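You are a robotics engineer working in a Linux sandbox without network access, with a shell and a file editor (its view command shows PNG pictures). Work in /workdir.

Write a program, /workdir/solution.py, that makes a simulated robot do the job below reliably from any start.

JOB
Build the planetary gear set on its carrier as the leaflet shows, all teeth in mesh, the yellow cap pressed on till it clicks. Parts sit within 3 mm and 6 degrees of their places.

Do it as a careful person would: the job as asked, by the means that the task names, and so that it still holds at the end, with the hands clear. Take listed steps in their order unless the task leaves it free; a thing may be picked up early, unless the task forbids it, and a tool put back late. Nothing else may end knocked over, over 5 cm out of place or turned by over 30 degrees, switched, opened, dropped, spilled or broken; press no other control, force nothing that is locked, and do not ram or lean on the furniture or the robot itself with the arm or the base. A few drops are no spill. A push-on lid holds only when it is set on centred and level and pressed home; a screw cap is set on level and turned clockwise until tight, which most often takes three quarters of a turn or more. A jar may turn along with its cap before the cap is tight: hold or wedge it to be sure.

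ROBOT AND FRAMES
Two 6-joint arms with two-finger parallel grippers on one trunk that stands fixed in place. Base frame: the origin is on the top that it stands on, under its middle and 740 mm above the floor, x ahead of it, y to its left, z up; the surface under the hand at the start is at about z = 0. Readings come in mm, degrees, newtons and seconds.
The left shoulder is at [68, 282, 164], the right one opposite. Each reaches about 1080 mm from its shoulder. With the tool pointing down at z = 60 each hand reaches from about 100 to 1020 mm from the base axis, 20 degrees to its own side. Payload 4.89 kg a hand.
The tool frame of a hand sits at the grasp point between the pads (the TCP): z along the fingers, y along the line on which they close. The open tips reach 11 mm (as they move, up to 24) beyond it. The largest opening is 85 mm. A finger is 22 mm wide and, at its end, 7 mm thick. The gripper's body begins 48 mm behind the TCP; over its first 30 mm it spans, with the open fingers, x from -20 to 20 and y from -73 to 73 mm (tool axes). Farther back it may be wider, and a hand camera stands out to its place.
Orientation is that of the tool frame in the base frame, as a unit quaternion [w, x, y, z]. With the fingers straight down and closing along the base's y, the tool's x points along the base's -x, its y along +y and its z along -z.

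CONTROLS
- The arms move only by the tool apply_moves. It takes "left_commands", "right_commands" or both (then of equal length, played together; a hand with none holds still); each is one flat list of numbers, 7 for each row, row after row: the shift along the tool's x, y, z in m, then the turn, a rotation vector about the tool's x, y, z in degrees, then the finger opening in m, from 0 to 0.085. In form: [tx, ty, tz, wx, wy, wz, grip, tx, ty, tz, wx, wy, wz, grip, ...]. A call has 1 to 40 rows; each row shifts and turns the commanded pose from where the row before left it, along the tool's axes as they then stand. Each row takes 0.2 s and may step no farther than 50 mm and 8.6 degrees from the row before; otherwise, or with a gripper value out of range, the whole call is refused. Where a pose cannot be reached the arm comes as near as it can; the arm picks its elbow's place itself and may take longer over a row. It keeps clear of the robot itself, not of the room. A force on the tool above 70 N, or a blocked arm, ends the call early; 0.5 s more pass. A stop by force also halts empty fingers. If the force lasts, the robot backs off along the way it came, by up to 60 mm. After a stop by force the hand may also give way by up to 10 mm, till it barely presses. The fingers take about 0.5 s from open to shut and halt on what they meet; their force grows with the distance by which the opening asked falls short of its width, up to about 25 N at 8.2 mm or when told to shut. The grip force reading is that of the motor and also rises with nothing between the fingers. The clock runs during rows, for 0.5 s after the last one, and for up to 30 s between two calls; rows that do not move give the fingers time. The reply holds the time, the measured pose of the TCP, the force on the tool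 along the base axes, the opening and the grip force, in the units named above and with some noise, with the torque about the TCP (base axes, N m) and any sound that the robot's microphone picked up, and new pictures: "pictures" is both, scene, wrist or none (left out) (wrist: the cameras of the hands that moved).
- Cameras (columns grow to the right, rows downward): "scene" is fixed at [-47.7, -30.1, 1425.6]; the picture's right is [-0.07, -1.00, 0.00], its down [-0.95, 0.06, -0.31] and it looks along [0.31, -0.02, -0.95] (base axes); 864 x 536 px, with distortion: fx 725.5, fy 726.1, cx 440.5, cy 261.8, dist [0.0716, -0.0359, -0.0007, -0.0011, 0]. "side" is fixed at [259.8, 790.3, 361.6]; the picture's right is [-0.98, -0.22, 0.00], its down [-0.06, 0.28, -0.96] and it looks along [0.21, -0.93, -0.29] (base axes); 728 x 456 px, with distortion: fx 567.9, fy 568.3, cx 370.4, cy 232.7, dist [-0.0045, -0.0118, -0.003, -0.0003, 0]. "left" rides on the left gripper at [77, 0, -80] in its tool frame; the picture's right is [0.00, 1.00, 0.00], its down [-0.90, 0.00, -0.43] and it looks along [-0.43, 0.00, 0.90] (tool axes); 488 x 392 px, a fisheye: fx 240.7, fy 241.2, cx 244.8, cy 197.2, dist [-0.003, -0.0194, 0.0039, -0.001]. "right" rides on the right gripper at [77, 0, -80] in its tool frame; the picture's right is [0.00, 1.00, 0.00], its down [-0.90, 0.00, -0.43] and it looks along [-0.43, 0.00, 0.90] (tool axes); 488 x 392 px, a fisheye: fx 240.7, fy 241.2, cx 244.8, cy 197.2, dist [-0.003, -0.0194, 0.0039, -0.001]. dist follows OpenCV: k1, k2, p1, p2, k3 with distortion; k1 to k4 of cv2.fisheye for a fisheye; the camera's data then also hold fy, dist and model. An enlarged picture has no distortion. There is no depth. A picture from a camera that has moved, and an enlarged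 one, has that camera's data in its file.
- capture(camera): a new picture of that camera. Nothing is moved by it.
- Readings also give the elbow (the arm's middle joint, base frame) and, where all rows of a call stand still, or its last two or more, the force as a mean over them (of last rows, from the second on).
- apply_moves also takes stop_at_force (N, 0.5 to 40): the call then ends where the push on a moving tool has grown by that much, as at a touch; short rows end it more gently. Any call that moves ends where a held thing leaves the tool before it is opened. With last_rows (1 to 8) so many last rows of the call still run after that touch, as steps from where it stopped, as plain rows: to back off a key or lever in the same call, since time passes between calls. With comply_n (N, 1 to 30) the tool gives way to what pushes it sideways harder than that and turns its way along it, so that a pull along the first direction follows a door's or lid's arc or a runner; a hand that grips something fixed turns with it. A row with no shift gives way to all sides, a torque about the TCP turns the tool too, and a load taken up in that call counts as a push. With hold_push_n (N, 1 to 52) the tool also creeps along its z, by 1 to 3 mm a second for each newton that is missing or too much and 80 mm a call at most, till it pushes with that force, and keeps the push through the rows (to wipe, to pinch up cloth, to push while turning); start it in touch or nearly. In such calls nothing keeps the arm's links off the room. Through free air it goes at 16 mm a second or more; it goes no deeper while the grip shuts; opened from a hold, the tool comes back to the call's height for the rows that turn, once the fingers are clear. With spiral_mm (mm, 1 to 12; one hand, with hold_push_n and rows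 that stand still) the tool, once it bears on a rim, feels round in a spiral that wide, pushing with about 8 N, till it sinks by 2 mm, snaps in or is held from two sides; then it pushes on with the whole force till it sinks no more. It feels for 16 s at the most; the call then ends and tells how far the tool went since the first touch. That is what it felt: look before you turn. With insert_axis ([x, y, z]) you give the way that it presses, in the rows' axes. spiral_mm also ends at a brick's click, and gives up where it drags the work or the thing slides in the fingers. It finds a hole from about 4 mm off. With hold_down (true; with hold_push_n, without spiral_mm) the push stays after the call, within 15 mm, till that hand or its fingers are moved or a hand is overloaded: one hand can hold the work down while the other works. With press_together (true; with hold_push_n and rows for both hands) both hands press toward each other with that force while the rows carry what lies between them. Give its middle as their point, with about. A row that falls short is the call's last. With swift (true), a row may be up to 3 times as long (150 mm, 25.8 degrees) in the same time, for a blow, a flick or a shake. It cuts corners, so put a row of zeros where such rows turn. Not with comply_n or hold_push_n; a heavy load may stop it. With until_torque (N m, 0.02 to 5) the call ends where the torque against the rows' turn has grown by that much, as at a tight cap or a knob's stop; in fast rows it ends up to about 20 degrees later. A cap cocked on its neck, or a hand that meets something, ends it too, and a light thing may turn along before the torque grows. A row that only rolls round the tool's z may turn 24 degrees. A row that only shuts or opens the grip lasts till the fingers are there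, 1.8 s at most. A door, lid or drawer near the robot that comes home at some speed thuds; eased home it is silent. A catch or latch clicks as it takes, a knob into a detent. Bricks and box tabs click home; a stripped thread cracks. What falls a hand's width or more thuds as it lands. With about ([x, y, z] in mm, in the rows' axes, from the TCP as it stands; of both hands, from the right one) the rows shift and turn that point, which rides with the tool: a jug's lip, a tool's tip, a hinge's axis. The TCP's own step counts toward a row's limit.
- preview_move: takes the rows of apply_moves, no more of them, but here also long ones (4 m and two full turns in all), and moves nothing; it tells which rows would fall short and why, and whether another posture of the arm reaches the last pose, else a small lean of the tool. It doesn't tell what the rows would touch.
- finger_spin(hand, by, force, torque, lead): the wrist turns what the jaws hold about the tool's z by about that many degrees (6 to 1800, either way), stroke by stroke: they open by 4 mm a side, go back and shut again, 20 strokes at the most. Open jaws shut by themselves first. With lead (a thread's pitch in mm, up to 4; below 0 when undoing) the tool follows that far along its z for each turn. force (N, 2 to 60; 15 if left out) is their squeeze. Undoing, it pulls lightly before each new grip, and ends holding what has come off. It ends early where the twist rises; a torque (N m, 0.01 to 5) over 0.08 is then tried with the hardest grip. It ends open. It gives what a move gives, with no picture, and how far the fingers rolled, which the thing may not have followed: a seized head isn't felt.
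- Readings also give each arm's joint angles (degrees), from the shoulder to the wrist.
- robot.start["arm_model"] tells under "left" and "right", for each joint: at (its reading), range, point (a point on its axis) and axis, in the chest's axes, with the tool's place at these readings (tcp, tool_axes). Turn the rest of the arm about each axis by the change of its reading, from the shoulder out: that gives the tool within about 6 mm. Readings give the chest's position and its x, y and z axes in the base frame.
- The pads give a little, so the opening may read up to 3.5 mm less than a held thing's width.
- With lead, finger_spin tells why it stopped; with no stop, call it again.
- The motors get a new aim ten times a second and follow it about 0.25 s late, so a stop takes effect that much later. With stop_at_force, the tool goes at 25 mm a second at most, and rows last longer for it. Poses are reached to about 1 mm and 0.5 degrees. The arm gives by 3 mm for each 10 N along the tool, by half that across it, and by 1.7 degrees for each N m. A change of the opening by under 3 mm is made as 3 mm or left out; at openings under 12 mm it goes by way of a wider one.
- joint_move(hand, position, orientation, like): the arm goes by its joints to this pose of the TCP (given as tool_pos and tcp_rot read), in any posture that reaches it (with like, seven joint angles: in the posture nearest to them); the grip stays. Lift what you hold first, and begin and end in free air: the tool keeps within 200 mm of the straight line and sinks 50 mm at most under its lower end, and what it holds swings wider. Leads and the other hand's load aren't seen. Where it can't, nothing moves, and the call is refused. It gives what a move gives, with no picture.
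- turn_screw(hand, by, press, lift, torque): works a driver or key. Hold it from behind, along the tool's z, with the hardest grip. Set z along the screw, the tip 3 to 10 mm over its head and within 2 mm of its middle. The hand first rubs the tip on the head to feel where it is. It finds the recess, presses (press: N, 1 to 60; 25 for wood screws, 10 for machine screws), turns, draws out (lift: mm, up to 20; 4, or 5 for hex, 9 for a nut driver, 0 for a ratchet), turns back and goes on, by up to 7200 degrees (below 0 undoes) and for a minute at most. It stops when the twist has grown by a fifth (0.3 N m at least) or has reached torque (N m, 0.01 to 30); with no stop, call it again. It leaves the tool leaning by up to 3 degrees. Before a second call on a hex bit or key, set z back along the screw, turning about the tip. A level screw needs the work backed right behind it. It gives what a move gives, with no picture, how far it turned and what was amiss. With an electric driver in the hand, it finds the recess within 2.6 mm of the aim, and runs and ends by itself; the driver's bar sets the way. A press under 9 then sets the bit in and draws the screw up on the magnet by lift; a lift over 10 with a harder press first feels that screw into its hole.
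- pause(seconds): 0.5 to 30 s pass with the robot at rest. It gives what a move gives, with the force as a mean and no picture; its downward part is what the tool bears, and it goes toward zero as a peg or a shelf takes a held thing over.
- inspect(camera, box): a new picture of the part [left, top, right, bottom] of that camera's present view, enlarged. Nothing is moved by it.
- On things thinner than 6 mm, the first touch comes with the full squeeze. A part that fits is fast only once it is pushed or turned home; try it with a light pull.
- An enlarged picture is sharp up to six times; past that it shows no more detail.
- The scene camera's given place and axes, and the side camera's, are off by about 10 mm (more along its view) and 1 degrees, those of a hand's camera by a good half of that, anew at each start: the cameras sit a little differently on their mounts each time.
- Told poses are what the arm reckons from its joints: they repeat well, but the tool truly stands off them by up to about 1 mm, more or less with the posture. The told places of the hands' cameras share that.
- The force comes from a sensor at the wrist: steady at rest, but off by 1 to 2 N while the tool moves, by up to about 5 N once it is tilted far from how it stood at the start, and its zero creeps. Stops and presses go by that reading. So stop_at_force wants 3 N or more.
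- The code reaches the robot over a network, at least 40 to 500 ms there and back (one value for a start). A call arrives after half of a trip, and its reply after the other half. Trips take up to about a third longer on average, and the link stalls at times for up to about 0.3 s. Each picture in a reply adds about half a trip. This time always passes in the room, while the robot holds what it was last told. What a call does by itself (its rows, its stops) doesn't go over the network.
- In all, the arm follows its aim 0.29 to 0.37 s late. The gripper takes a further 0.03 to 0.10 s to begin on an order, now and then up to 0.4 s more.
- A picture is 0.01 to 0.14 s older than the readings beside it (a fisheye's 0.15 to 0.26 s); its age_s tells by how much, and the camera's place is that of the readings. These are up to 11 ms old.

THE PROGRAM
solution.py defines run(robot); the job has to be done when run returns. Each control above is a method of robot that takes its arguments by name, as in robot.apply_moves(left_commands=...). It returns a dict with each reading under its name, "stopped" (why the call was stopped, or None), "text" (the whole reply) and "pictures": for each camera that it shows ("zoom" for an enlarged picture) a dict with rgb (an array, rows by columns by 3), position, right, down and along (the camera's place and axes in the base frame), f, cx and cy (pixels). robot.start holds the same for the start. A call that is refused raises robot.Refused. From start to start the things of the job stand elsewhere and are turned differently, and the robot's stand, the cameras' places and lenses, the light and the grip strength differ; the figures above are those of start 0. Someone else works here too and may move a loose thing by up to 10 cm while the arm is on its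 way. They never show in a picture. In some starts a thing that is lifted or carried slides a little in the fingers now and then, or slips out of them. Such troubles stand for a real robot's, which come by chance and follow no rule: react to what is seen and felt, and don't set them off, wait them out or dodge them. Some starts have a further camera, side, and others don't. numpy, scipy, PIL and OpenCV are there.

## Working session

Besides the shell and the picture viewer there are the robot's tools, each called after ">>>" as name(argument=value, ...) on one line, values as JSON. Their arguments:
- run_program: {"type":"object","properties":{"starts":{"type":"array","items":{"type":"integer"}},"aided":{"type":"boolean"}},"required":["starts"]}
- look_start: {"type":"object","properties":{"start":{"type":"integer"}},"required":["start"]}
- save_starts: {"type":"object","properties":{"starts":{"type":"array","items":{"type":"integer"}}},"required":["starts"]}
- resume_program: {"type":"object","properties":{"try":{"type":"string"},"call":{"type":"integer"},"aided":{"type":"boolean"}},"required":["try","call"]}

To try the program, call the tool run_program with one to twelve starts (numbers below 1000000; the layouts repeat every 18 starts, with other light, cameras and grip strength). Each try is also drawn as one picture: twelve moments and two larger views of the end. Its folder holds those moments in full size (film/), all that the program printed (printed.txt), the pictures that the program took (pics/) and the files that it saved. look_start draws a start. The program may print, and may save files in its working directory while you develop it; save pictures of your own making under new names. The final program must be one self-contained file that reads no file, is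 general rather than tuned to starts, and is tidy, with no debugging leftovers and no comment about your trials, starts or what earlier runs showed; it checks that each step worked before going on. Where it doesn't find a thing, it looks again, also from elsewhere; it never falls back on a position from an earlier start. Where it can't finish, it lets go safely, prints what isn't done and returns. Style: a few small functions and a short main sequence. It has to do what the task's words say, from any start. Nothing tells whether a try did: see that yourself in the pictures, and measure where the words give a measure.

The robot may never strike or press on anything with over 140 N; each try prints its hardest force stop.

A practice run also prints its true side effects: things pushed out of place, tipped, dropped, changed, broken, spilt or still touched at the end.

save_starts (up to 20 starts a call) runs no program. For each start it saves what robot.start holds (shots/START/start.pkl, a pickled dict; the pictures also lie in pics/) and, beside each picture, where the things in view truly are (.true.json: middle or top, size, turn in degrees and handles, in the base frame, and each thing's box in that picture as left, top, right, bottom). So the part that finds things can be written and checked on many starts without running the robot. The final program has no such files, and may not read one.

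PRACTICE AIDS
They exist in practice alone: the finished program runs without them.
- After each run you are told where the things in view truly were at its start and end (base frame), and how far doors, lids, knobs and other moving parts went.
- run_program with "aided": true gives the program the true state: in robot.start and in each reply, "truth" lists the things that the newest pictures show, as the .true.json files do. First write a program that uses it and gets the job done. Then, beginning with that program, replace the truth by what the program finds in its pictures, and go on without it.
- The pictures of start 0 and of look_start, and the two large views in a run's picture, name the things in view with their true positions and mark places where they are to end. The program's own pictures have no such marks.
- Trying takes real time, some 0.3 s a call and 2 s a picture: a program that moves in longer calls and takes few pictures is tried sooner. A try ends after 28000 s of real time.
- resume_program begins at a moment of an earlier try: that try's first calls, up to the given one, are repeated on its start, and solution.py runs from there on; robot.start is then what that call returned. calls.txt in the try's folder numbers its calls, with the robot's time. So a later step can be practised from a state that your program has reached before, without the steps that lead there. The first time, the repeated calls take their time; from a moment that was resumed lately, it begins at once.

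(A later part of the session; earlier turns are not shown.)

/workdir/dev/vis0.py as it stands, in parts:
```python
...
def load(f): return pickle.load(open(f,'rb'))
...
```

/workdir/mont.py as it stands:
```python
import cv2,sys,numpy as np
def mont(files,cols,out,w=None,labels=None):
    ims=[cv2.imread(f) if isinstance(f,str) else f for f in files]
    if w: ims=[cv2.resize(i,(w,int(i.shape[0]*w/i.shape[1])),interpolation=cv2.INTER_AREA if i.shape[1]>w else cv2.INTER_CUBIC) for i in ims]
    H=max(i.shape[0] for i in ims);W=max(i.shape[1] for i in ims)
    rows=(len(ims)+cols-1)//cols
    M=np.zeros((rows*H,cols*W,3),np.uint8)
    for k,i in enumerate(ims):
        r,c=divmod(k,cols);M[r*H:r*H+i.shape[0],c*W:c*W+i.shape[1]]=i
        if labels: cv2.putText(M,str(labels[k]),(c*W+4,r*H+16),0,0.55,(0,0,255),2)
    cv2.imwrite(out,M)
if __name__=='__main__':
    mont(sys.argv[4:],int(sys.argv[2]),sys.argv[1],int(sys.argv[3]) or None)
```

>>> run_program(starts=[108,109,110], aided=true)

```text
start 108: the program ran to its end; ended at 24 s after 25 calls; force stops 0; side effects: none; picture: runs/008_start108/film.png
truly, at the start (base frame, mm): planet pin middle [427.0, 246.0, 26.0], turned -90.0 degrees; flanged bush middle [403.0, 299.0, 12.0], turned 151.0 degrees; planet gear middle [501.0, -105.0, 11.0], turned 164.0 degrees; planet pin middle [427.0, 192.0, 26.0], turned -90.0 degrees; flanged bush middle [514.0, 27.0, 12.0], turned -74.0 degrees; planet gear middle [228.0, -132.0, 11.0], turned -2.0 degrees; planet pin middle [427.0, 138.0, 26.0], turned -90.0 degrees; flanged bush middle [181.0, 25.0, 12.0], turned 95.0 degrees; planet gear middle [313.0, -348.0, 11.0], turned -140.0 degrees; planet pin middle [427.0, 84.0, 26.0], turned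 -90.0 degrees; flanged bush middle [248.0, 62.0, 12.0], turned -112.0 degrees; planet gear middle [258.0, -1.0, 11.0], turned -165.0 degrees; ring gear middle [366.0, -514.0, 11.0], turned -146.0 degrees; sun gear middle [193.0, 148.0, 36.0], turned 118.0 degrees; carrier plate middle [468.0, -284.0, 13.0], turned -100.0 degrees; ball bearing middle [503.0, -40.0, 5.0], turned 11.0 degrees
truly, at the end (base frame, mm): planet pin middle [427.0, 246.0, 26.0], turned -90.0 degrees; flanged bush middle [403.0, 299.0, 12.0], turned 151.0 degrees; planet gear middle [501.0, -105.0, 11.0], turned 164.0 degrees; planet pin middle [427.0, 192.0, 26.0], turned -90.0 degrees; flanged bush middle [514.0, 27.0, 12.0], turned -74.0 degrees; planet gear middle [228.0, -132.0, 11.0], turned -2.0 degrees; planet pin middle [427.0, 138.0, 26.0], turned -90.0 degrees; flanged bush middle [181.0, 25.0, 12.0], turned 95.0 degrees; planet gear middle [313.0, -348.0, 11.0], turned -140.0 degrees; planet pin middle [427.0, 84.0, 26.0], turned -90.0 degrees; flanged bush middle [248.0, 62.0, 12.0], turned -112.0 degrees; planet gear middle [258.0, -1.0, 11.0], turned -165.0 degrees; ring gear middle [366.0, -514.0, 11.0], turned -146.0 degrees; sun gear middle [193.0, 148.0, 36.0], turned 118.0 degrees; carrier plate middle [468.0, -284.0, 13.0], turned -100.0 degrees; ball bearing middle [503.0, -40.0, 5.0], turned 11.0 degrees
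t 6.2 p [448.1 399.8 323.8] err [ 0.56 -0.2  -0.12] rerr 0.16 F [-0.1 -0.7 -0.3] M [0.08 0.   0.01] open 85.1 0.1  
h [139, 26, 350, 237] 1.72 times;  413.5 244.6 404.6 (488, 488, 3) ['stopped', 'text', '1.72 times; it has an f, cx and cy of its own', 'truth', 'pictures']
left t 8.7 p [426.8 109.7 323.2] err [-0.74 -0.3  -0.72] rerr 0.36 F [-0.7  0.  -0.8] M [-0.02 -0.09  0.01] open 85.1 0.1  
h [138, 27, 349, 238] 1.72 times;  414.9 247.5 402.7 (488, 488, 3) ['stopped', 'text', '1.72 times; it has an f, cx and cy of its own', 'truth', 'pictures']
left t 10.6 p [342.  110.3 281.5] err [-0.78  0.3   0.67] rerr 0.04 F [-0.2 -0.4 -0.9] M [ 0.02  0.02 -0.02] open 85.1 0.1  
h [139, 6, 349, 217] 1.61 times;  386.9 246.1 448.8 (488, 488, 3) ['stopped', 'text', '1.61 times; it has an f, cx and cy of its own', 'truth', 'pictures']
left t 12.8 p [362.1 340.3 280.5] err [-0.68  0.3  -0.33] rerr 0.23 F [-1.3 -0.2 -1.1] M [-0.01 -0.11 -0.01] open 85.1 0.0  
h [139, 6, 350, 217] 1.60 times;  384.6 244.7 447.6 (488, 488, 3) ['stopped', 'text', '1.60 times; it has an f, cx and cy of its own', 'truth', 'pictures']
left t 14.7 p [479.9 399.5 330.6] err [-0.1 -0.5  0.6] rerr 0.16 F [-0.1 -0.7 -0.8] M [ 0.08 -0.02  0.01] open 85.1 0.0  
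right t 15.8 p [ 447.3 -399.9  324. ] err [-0.24  0.1   0.08] rerr 0.26 F [ 0.5 -0.2 -0.2] M [0.02 0.08 0.01] open 85.1 0.1  
h [139, 26, 350, 237] 1.72 times;  413.5 244.6 404.6 (488, 488, 3) ['stopped', 'text', '1.72 times; it has an f, cx and cy of its own', 'truth', 'pictures']
right t 18.2 p [ 426.8 -109.9  323.6] err [-0.74  0.1  -0.32] rerr 0.26 F [-0.1 -0.6  0.3] M [0.09 0.   0.01] open 85.1 0.1  
h [140, 27, 350, 237] 1.73 times;  417.3 243.4 404.0 (488, 488, 3) ['stopped', 'text', '1.73 times; it has an f, cx and cy of its own', 'truth', 'pictures']
right t 20.1 p [ 342.3 -110.4  281.2] err [-0.48 -0.4   0.37] rerr 0.24 F [ 1.5 -0.3  0.4] M [ 0.07  0.16 -0.03] open 85.1 0.1  
h [140, 5, 350, 216] 1.60 times;  385.4 243.3 450.6 (488, 488, 3) ['stopped', 'text', '1.60 times; it has an f, cx and cy of its own', 'truth', 'pictures']
right t 22.4 p [ 361.7 -339.6  280.7] err [-1.08  0.4  -0.13] rerr 0.17 F [ 1.   0.  -0.1] M [-0.01  0.15  0.  ] open 85.1 0.1  
h [138, 6, 349, 217] 1.60 times;  384.7 247.5 448.1 (488, 488, 3) ['stopped', 'text', '1.60 times; it has an f, cx and cy of its own', 'truth', 'pictures']
right t 24.3 p [ 479.4 -399.7  330.2] err [-0.6  0.3  0.2] rerr 0.26 F [-0.2 -0.1  0.3] M [ 0.   -0.03  0.  ] open 85.1 0.0

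start 109: the program ran to its end; ended at 32 s after 25 calls; force stops 0; side effects: none; picture: runs/008_start109/film.png
truly, at the start (base frame, mm): planet pin middle [427.0, 396.0, 26.0], turned -90.0 degrees; flanged bush middle [531.0, 298.0, 12.0], turned -1.0 degrees; planet gear middle [311.0, -107.0, 11.0], turned 170.0 degrees; planet pin middle [427.0, 342.0, 26.0], turned -90.0 degrees; flanged bush middle [362.0, 363.0, 24.0], turned 80.0 degrees; planet gear middle [206.0, 53.0, 11.0], turned 136.0 degrees; planet pin middle [427.0, 288.0, 26.0], turned -90.0 degrees; flanged bush middle [213.0, 364.0, 12.0], turned 51.0 degrees; planet gear middle [294.0, 169.0, 11.0], turned 165.0 degrees; planet pin middle [427.0, 234.0, 26.0], turned -90.0 degrees; flanged bush middle [219.0, 180.0, 12.0], turned -131.0 degrees; planet gear middle [137.0, -72.0, 11.0], turned 80.0 degrees; ring gear middle [382.0, -374.0, 11.0], turned 71.0 degrees; sun gear middle [175.0, 256.0, 36.0], turned 22.0 degrees; carrier plate middle [470.0, -140.0, 13.0], turned -90.0 degrees; ball bearing middle [272.0, 348.0, 17.0], turned 135.0 degrees
truly, at the end (base frame, mm): planet pin middle [427.0, 396.0, 26.0], turned -90.0 degrees; flanged bush middle [531.0, 298.0, 12.0], turned -1.0 degrees; planet gear middle [311.0, -107.0, 11.0], turned 170.0 degrees; planet pin middle [427.0, 342.0, 26.0], turned -90.0 degrees; flanged bush middle [362.0, 363.0, 24.0], turned 80.0 degrees; planet gear middle [206.0, 53.0, 11.0], turned 136.0 degrees; planet pin middle [427.0, 288.0, 26.0], turned -90.0 degrees; flanged bush middle [213.0, 364.0, 12.0], turned 51.0 degrees; planet gear middle [294.0, 169.0, 11.0], turned 165.0 degrees; planet pin middle [427.0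, 234.0, 26.0], turned -90.0 degrees; flanged bush middle [219.0, 180.0, 12.0], turned -131.0 degrees; planet gear middle [137.0, -72.0, 11.0], turned 80.0 degrees; ring gear middle [382.0, -374.0, 11.0], turned 71.0 degrees; sun gear middle [175.0, 256.0, 36.0], turned 22.0 degrees; carrier plate middle [470.0, -140.0, 13.0], turned -90.0 degrees; ball bearing middle [272.0, 348.0, 17.0], turned 135.0 degrees
26.9 109.7 323.9] err [-0.64 -0.3  -0.02] rerr 0.11 F [-0.1  0.4  0.3] M [-0.06  0.02  0.02] open 85.3 0.1  ['head pan, tilt: [-8.3, 64.6]']
h [139, 27, 349, 238] 1.73 times;  417.3 246.1 403.3 (488, 488, 3) ['stopped', 'text', '1.73 times; it has an f, cx and cy of its own', 'truth', 'pictures']
left t 14.4 p [342.2 109.7 281.1] err [-0.58 -0.3   0.27] rerr 0.29 F [-0.1 -0.3  0.7] M [ 0.04 -0.02  0.02] open 85.3 0.0  ['head pan, tilt: [-8.3, 64.6]']
h [140, 5, 351, 216] 1.59 times;  383.0 241.8 449.9 (488, 488, 3) ['stopped', 'text', '1.59 times; it has an f, cx and cy of its own', 'truth', 'pictures']
left t 17.2 p [361.4 339.5 280.4] err [-1.38 -0.5  -0.43] rerr 0.47 F [ 0.1 -0.6  0.9] M [ 0.1  -0.01 -0.01] open 85.3 0.2  ['head pan, tilt: [-8.3, 64.6]']
h [140, 6, 352, 217] 1.59 times;  382.4 240.4 447.0 (488, 488, 3) ['stopped', 'text', '1.59 times; it has an f, cx and cy of its own', 'truth', 'pictures']
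left t 19.6 p [479.  399.7 329.9] err [-1.  -0.3 -0.1] rerr 0.23 F [-0.6 -0.1 -0.6] M [ 0.01 -0.09  0.  ] open 85.3 0.1  ['head pan, tilt: [-8.3, 64.6]']
right t 20.9 p [ 447.6 -400.3  323.1] err [ 0.06 -0.3  -0.82] rerr 0.23 F [ 0.3 -0.6 -0.1] M [0.1  0.05 0.01] open 85.3 0.1  ['head pan, tilt: [-8.3, 64.6]']
h [139, 26, 350, 237] 1.72 times;  413.5 244.6 404.6 (488, 488, 3) ['stopped', 'text', '1.72 times; it has an f, cx and cy of its own', 'truth', 'pictures']
right t 23.9 p [ 427.3 -110.9  323.2] err [-0.24 -0.9  -0.72] rerr 0.23 F [ 0.1 -0.3  0. ] M [ 0.06 -0.01  0.01] open 85.3 0.1  ['head pan, tilt: [-8.3, 64.6]']
h [140, 27, 351, 238] 1.72 times;  414.7 241.9 402.3 (488, 488, 3) ['stopped', 'text', '1.72 times; it has an f, cx and cy of its own', 'truth', 'pictures']
right t 26.3 p [ 342.3 -110.2  281. ] err [-0.48 -0.2   0.17] rerr 0.33 F [-0.1 -0.2 -1.5] M [ 0.02  0.1  -0.01] open 85.3 0.1  ['head pan, tilt: [-8.3, 64.6]']
h [140, 5, 350, 216] 1.60 times;  385.4 243.3 450.6 (488, 488, 3) ['stopped', 'text', '1.60 times; it has an f, cx and cy of its own', 'truth', 'pictures']
right t 29.1 p [ 362.2 -340.   279.9] err [-0.58  0.   -0.93] rerr 0.31 F [-0.4  0.3 -1.4] M [-0.06  0.06  0.01] open 85.3 0.0  ['head pan, tilt: [-8.3, 64.6]']
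h [138, 5, 350, 216] 1.58 times;  380.9 246.1 449.0 (488, 488, 3) ['stopped', 'text', '1.58 times; it has an f, cx and cy of its own', 'truth', 'pictures']
right t 31.6 p [ 479.5 -400.5  329.6] err [-0.5 -0.5 -0.4] rerr 0.28 F [ 0.3 -0.7  0. ] M [0.08 0.03 0.  ] open 85.3 0.1  ['head pan, tilt: [-8.3, 64.6]']

start 110: the program ran to its end; ended at 23 s after 25 calls; force stops 0; side effects: none; picture: runs/008_start110/film.png
truly, at the start (base frame, mm): planet pin middle [427.0, 346.0, 26.0], turned -90.0 degrees; flanged bush middle [463.0, 235.0, 24.0], turned -77.0 degrees; planet gear middle [207.0, -117.0, 11.0], turned 66.0 degrees; planet pin middle [427.0, 292.0, 26.0], turned -90.0 degrees; flanged bush middle [333.0, 408.0, 9.0], turned 4.0 degrees; planet gear middle [302.0, -232.0, 11.0], turned -160.0 degrees; planet pin middle [427.0, 238.0, 26.0], turned -90.0 degrees; flanged bush middle [505.0, 390.0, 12.0], turned 94.0 degrees; planet gear middle [506.0, -9.0, 11.0], turned 150.0 degrees; planet pin middle [427.0, 184.0, 26.0], turned -90.0 degrees; flanged bush middle [239.0, -18.0, 12.0], turned 132.0 degrees; planet gear middle [614.0, -241.0, 11.0], turned -158.0 degrees; ring gear middle [301.0, -434.0, 9.0], turned 174.0 degrees; sun gear middle [449.0, 402.0, 36.0], turned -35.0 degrees; carrier plate middle [470.0, -190.0, 13.0], turned -90.0 degrees; ball bearing middle [524.0, 89.0, 5.0], turned -164.0 degrees
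truly, at the end (base frame, mm): planet pin middle [427.0, 346.0, 26.0], turned -90.0 degrees; flanged bush middle [463.0, 235.0, 24.0], turned -77.0 degrees; planet gear middle [207.0, -117.0, 11.0], turned 66.0 degrees; planet pin middle [427.0, 292.0, 26.0], turned -90.0 degrees; flanged bush middle [333.0, 408.0, 9.0], turned 4.0 degrees; planet gear middle [302.0, -232.0, 11.0], turned -160.0 degrees; planet pin middle [427.0, 238.0, 26.0], turned -90.0 degrees; flanged bush middle [505.0, 390.0, 12.0], turned 94.0 degrees; planet gear middle [506.0, -9.0, 11.0], turned 150.0 degrees; planet pin middle [427.0, 184.0, 26.0], turned -90.0 degrees; flanged bush middle [239.0, -18.0, 12.0], turned 132.0 degrees; planet gear middle [614.0, -241.0, 11.0], turned -158.0 degrees; ring gear middle [301.0, -434.0, 9.0], turned 174.0 degrees; sun gear middle [449.0, 402.0, 36.0], turned -35.0 degrees; carrier plate middle [470.0, -190.0, 13.0], turned -90.0 degrees; ball bearing middle [524.0, 89.0, 5.0], turned -164.0 degrees
 t 5.6 p [447.5 399.7 323.8] err [-0.04 -0.3  -0.12] rerr 0.34 F [-0.3  0.5 -0.4] M [-0.05 -0.02 -0.01] open 85.1 0.2  
h [138, 26, 349, 237] 1.72 times;  413.5 247.3 404.9 (488, 488, 3) ['stopped', 'text', '1.72 times; it has an f, cx and cy of its own', 'truth', 'pictures']
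left t 7.9 p [426.8 110.  324.1] err [-0.74  0.    0.18] rerr 0.43 F [-0.1  0.1 -0.2] M [-0.01  0.   -0.01] open 85.1 0.0  
h [138, 26, 348, 237] 1.73 times;  416.1 248.8 405.8 (488, 488, 3) ['stopped', 'text', '1.73 times; it has an f, cx and cy of its own', 'truth', 'pictures']
left t 9.6 p [342.1 109.8 281.9] err [-0.68 -0.2   1.07] rerr 0.31 F [-0.3 -0.4  0. ] M [ 0.06 -0.07  0.  ] open 85.1 0.0  
h [139, 5, 349, 216] 1.60 times;  385.4 246.1 451.0 (488, 488, 3) ['stopped', 'text', '1.60 times; it has an f, cx and cy of its own', 'truth', 'pictures']
left t 11.8 p [361.7 339.9 280.7] err [-1.08 -0.1  -0.13] rerr 0.33 F [-0.3 -0.3 -0.8] M [ 0.04 -0.05  0.  ] open 85.1 0.0  
h [139, 6, 350, 217] 1.60 times;  384.6 244.7 447.6 (488, 488, 3) ['stopped', 'text', '1.60 times; it has an f, cx and cy of its own', 'truth', 'pictures']
left t 13.5 p [479.3 400.3 330.1] err [-0.7  0.3  0.1] rerr 0.47 F [0.3 0.2 0.2] M [-0.02  0.03 -0.01] open 85.1 0.0  
right t 14.5 p [ 448.4 -400.1  323.2] err [ 0.86 -0.1  -0.72] rerr 0.11 F [0.7 0.1 0.2] M [ 0.    0.12 -0.01] open 85.1 0.0  
h [139, 26, 350, 237] 1.72 times;  413.5 244.6 404.6 (488, 488, 3) ['stopped', 'text', '1.72 times; it has an f, cx and cy of its own', 'truth', 'pictures']
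right t 16.8 p [ 427.  -109.5  323.7] err [-0.54  0.5  -0.22] rerr 0.38 F [0.6 0.2 0.1] M [-0.02  0.05  0.  ] open 85.1 0.0  
h [140, 27, 350, 238] 1.73 times;  417.3 243.4 403.0 (488, 488, 3) ['stopped', 'text', '1.73 times; it has an f, cx and cy of its own', 'truth', 'pictures']
right t 18.6 p [ 342.2 -110.5  280.7] err [-0.58 -0.5  -0.13] rerr 0.21 F [-0.1 -0.5  0.2] M [ 0.08 -0.01  0.04] open 85.1 0.1  
h [139, 5, 350, 216] 1.59 times;  383.2 244.6 449.8 (488, 488, 3) ['stopped', 'text', '1.59 times; it has an f, cx and cy of its own', 'truth', 'pictures']
right t 20.7 p [ 362.2 -339.2  280. ] err [-0.58  0.8  -0.83] rerr 0.37 F [-0.9  0.   0.1] M [-0.01 -0.1   0.06] open 85.1 0.0  
h [137, 6, 348, 217] 1.60 times;  384.6 250.4 448.5 (488, 488, 3) ['stopped', 'text', '1.60 times; it has an f, cx and cy of its own', 'truth', 'pictures']
right t 22.4 p [ 479.6 -400.   329.4] err [-0.4  0.  -0.6] rerr 0.34 F [-0.2  0.3 -0.2] M [-0.04 -0.03 -0.01] open 85.1 0.1
```

```bash
cd /workdir; R=$(ls -d runs/* | tail -1); cat $R/printed.txt | cut -c1-250; python3 - <<EOF
import pickle
from mont import *
d=pickle.load(open('$R/survey.pkl','rb'))
mont([z['rgb'][:,:,::-1] for z in d['HZ']],4,'v/a.png')
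mont([z['rgb'][:,:,::-1] for z in d['Z']],2,'v/b.png')
EOF
```

```text
right t 2.0 p [ 479.7 -399.9  329.3] err [-0.3  0.1 -0.7] rerr 0.26 F [0.1 0.1 0. ] M [-0.02  0.02  0.  ] open 85.1 0.0  
left t 3.7 p [480.  400.  329.8] err [ 0.   0.  -0.2] rerr 0.43 F [-0.1  0.1 -0.1] M [-0.01 -0.01  0.  ] open 85.1 0.1  
[ 23.56 146.12] [780.37 535.  ]
left t 5.6 p [447.5 399.7 323.8] err [-0.04 -0.3  -0.12] rerr 0.34 F [-0.3  0.5 -0.4] M [-0.05 -0.02 -0.01] open 85.1 0.2  
h [138, 26, 349, 237] 1.72 times;  413.5 247.3 404.9 (488, 488, 3) ['stopped', 'text', '1.72 times; it has an f, cx and cy of its own', 'truth', 'pictures']
left t 7.9 p [426.8 110.  324.1] err [-0.74  0.    0.18] rerr 0.43 F [-0.1  0.1 -0.2] M [-0.01  0.   -0.01] open 85.1 0.0  
h [138, 26, 348, 237] 1.73 times;  416.1 248.8 405.8 (488, 488, 3) ['stopped', 'text', '1.73 times; it has an f, cx and cy of its own', 'truth', 'pictures']
left t 9.6 p [342.1 109.8 281.9] err [-0.68 -0.2   1.07] rerr 0.31 F [-0.3 -0.4  0. ] M [ 0.06 -0.07  0.  ] open 85.1 0.0  
h [139, 5, 349, 216] 1.60 times;  385.4 246.1 451.0 (488, 488, 3) ['stopped', 'text', '1.60 times; it has an f, cx and cy of its own', 'truth', 'pictures']
left t 11.8 p [361.7 339.9 280.7] err [-1.08 -0.1  -0.13] rerr 0.33 F [-0.3 -0.3 -0.8] M [ 0.04 -0.05  0.  ] open 85.1 0.0  
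h [139, 6, 350, 217] 1.60 times;  384.6 244.7 447.6 (488, 488, 3) ['stopped', 'text', '1.60 times; it has an f, cx and cy of its own', 'truth', 'pictures']
left t 13.5 p [479.3 400.3 330.1] err [-0.7  0.3  0.1] rerr 0.47 F [0.3 0.2 0.2] M [-0.02  0.03 -0.01] open 85.1 0.0  
right t 14.5 p [ 448.4 -400.1  323.2] err [ 0.86 -0.1  -0.72] rerr 0.11 F [0.7 0.1 0.2] M [ 0.    0.12 -0.01] open 85.1 0.0  
h [139, 26, 350, 237] 1.72 times;  413.5 244.6 404.6 (488, 488, 3) ['stopped', 'text', '1.72 times; it has an f, cx and cy of its own', 'truth', 'pictures']
right t 16.8 p [ 427.  -109.5  323.7] err [-0.54  0.5  -0.22] rerr 0.38 F [0.6 0.2 0.1] M [-0.02  0.05  0.  ] open 85.1 0.0  
h [140, 27, 350, 238] 1.73 times;  417.3 243.4 403.0 (488, 488, 3) ['stopped', 'text', '1.73 times; it has an f, cx and cy of its own', 'truth', 'pictures']
right t 18.6 p [ 342.2 -110.5  280.7] err [-0.58 -0.5  -0.13] rerr 0.21 F [-0.1 -0.5  0.2] M [ 0.08 -0.01  0.04] open 85.1 0.1  
h [139, 5, 350, 216] 1.59 times;  383.2 244.6 449.8 (488, 488, 3) ['stopped', 'text', '1.59 times; it has an f, cx and cy of its own', 'truth', 'pictures']
right t 20.7 p [ 362.2 -339.2  280. ] err [-0.58  0.8  -0.83] rerr 0.37 F [-0.9  0.   0.1] M [-0.01 -0.1   0.06] open 85.1 0.0  
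h [137, 6, 348, 217] 1.60 times;  384.6 250.4 448.5 (488, 488, 3) ['stopped', 'text', '1.60 times; it has an f, cx and cy of its own', 'truth', 'pictures']
right t 22.4 p [ 479.6 -400.   329.4] err [-0.4  0.  -0.6] rerr 0.34 F [-0.2  0.3 -0.2] M [-0.04 -0.03 -0.01] open 85.1 0.1  
```

View /workdir/v/a.png

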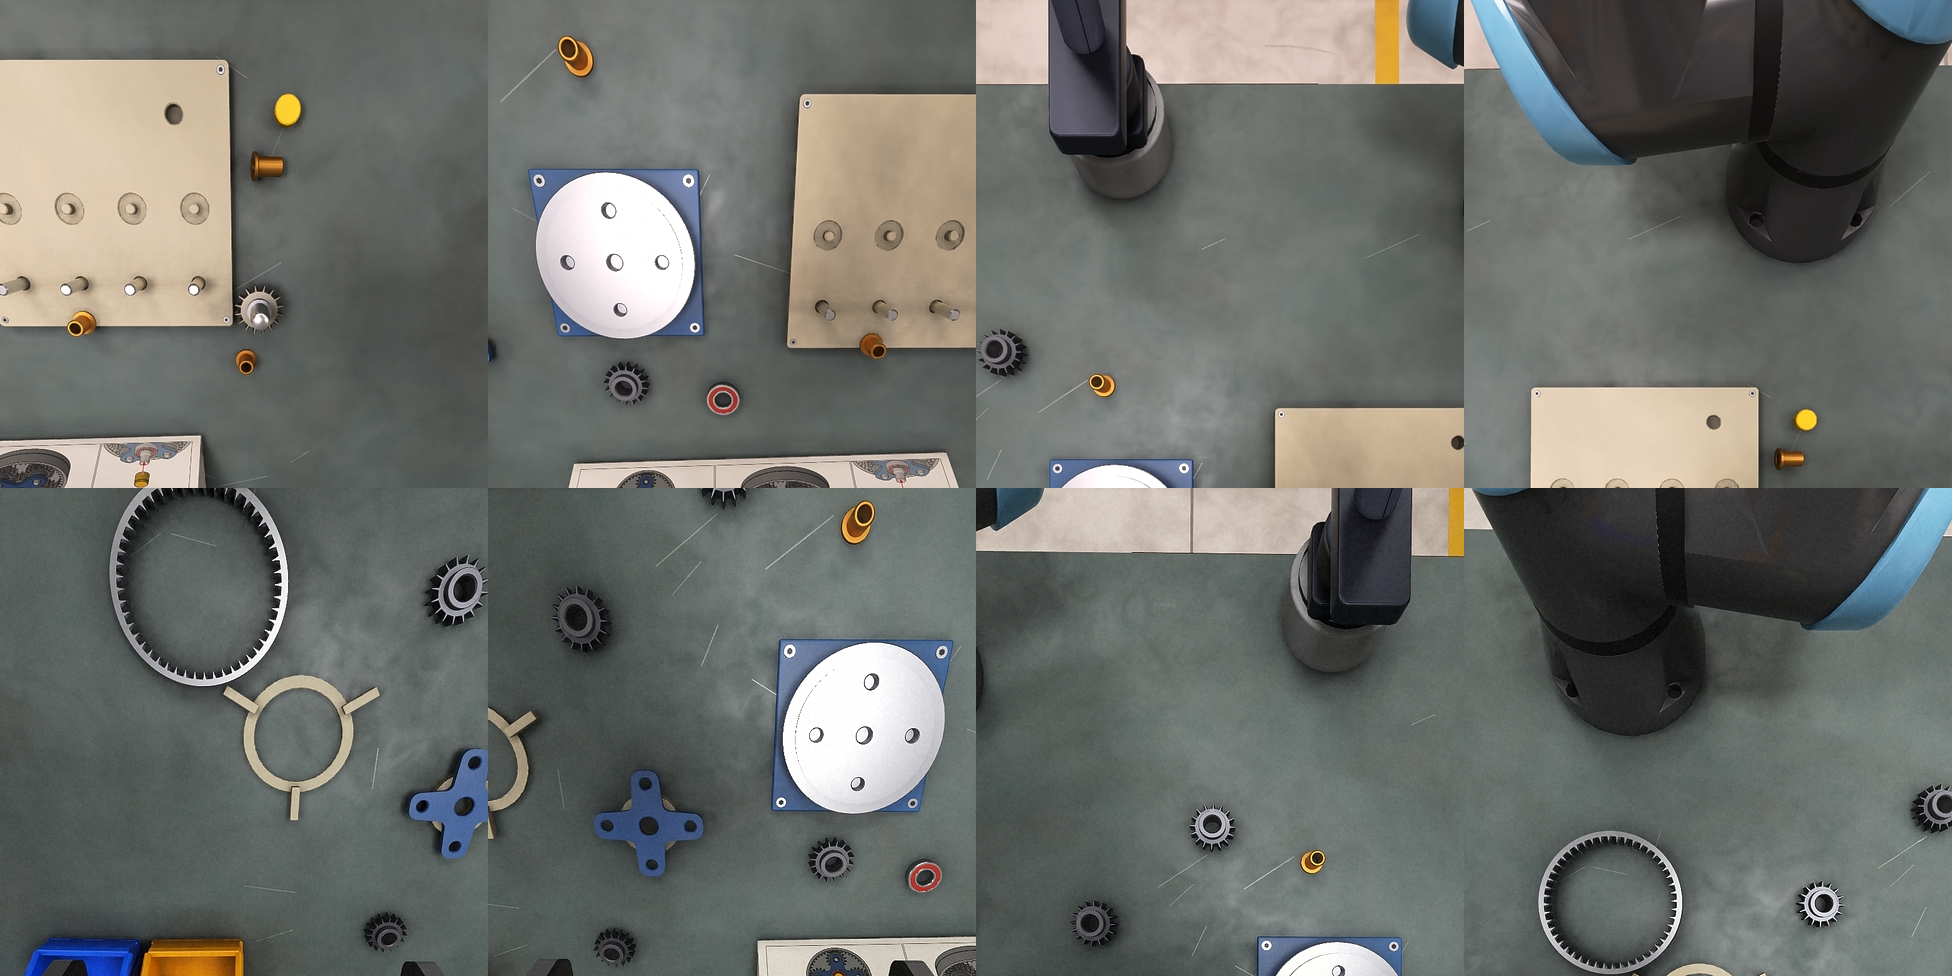

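View /workdir/v/b.png

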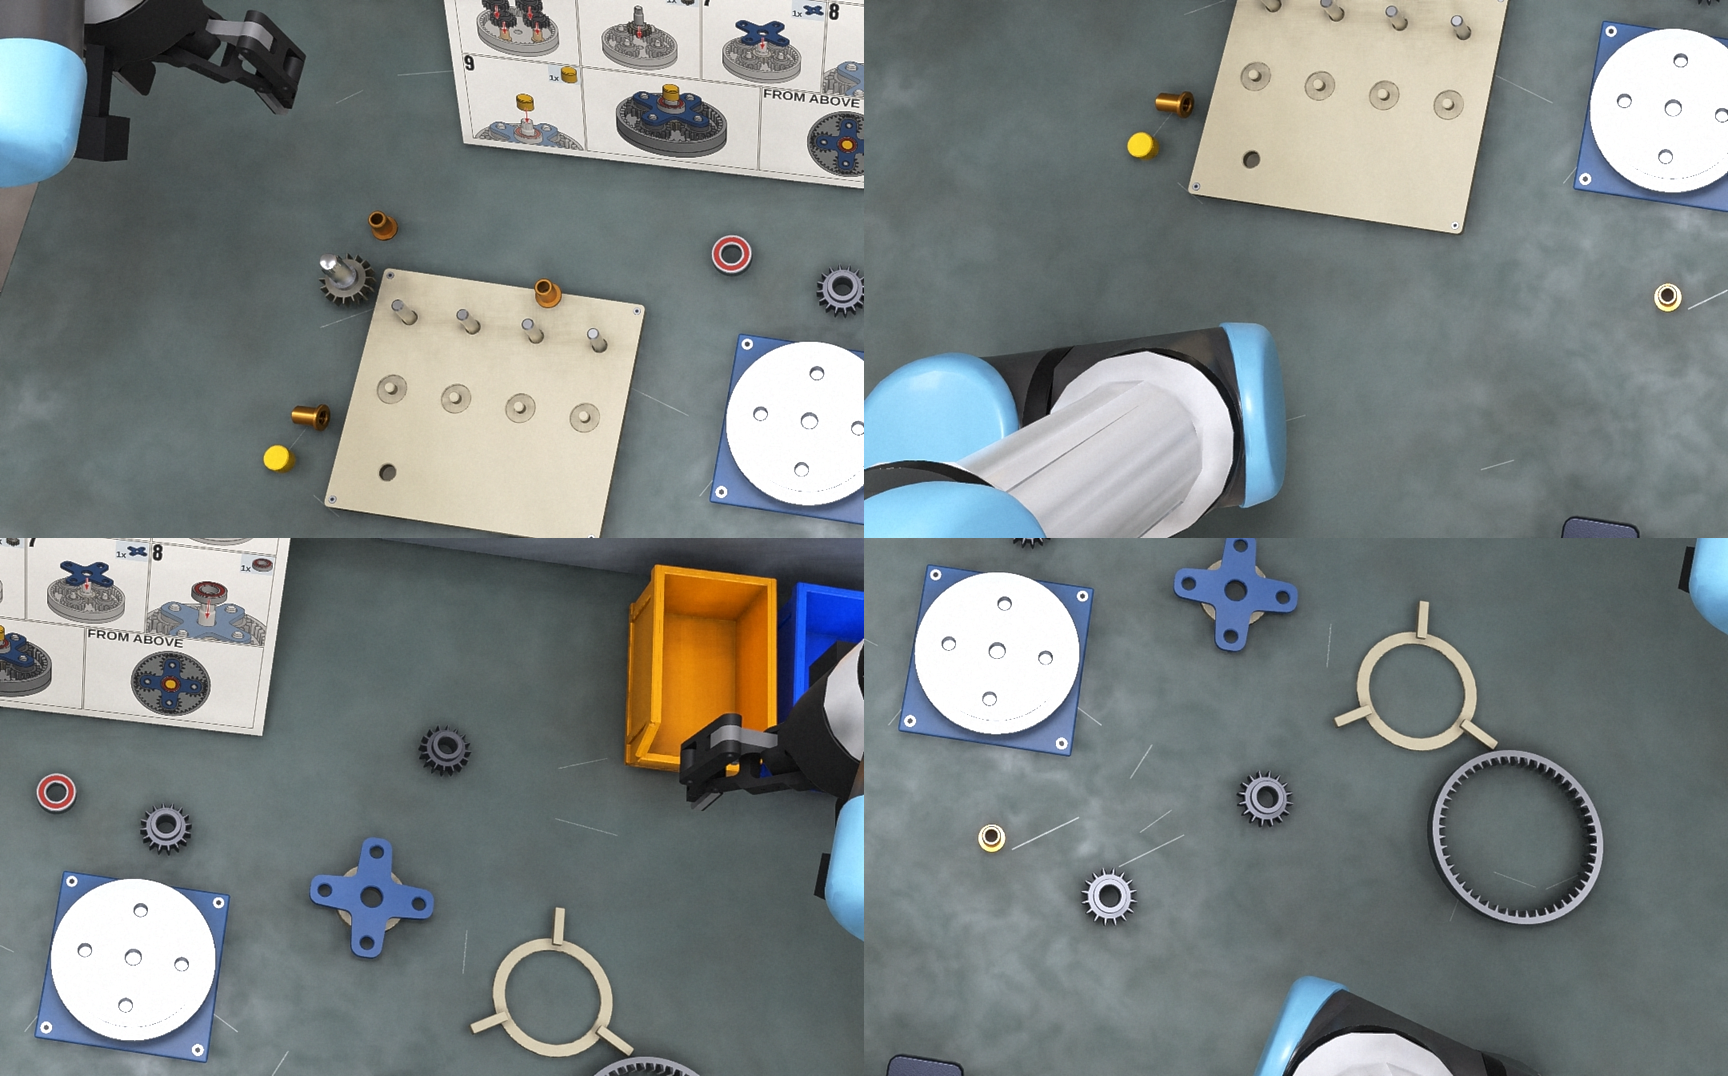

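```bash
cd /workdir; sed -i '1a import builtins\ndef print(*a,**k):\n    with open("log.txt","a") as f: builtins.print(*a,file=f,**k)' dev/lib1.py; cat dev/lib1.py dev/e5.py > solution.py
```

```text
(no output)
```

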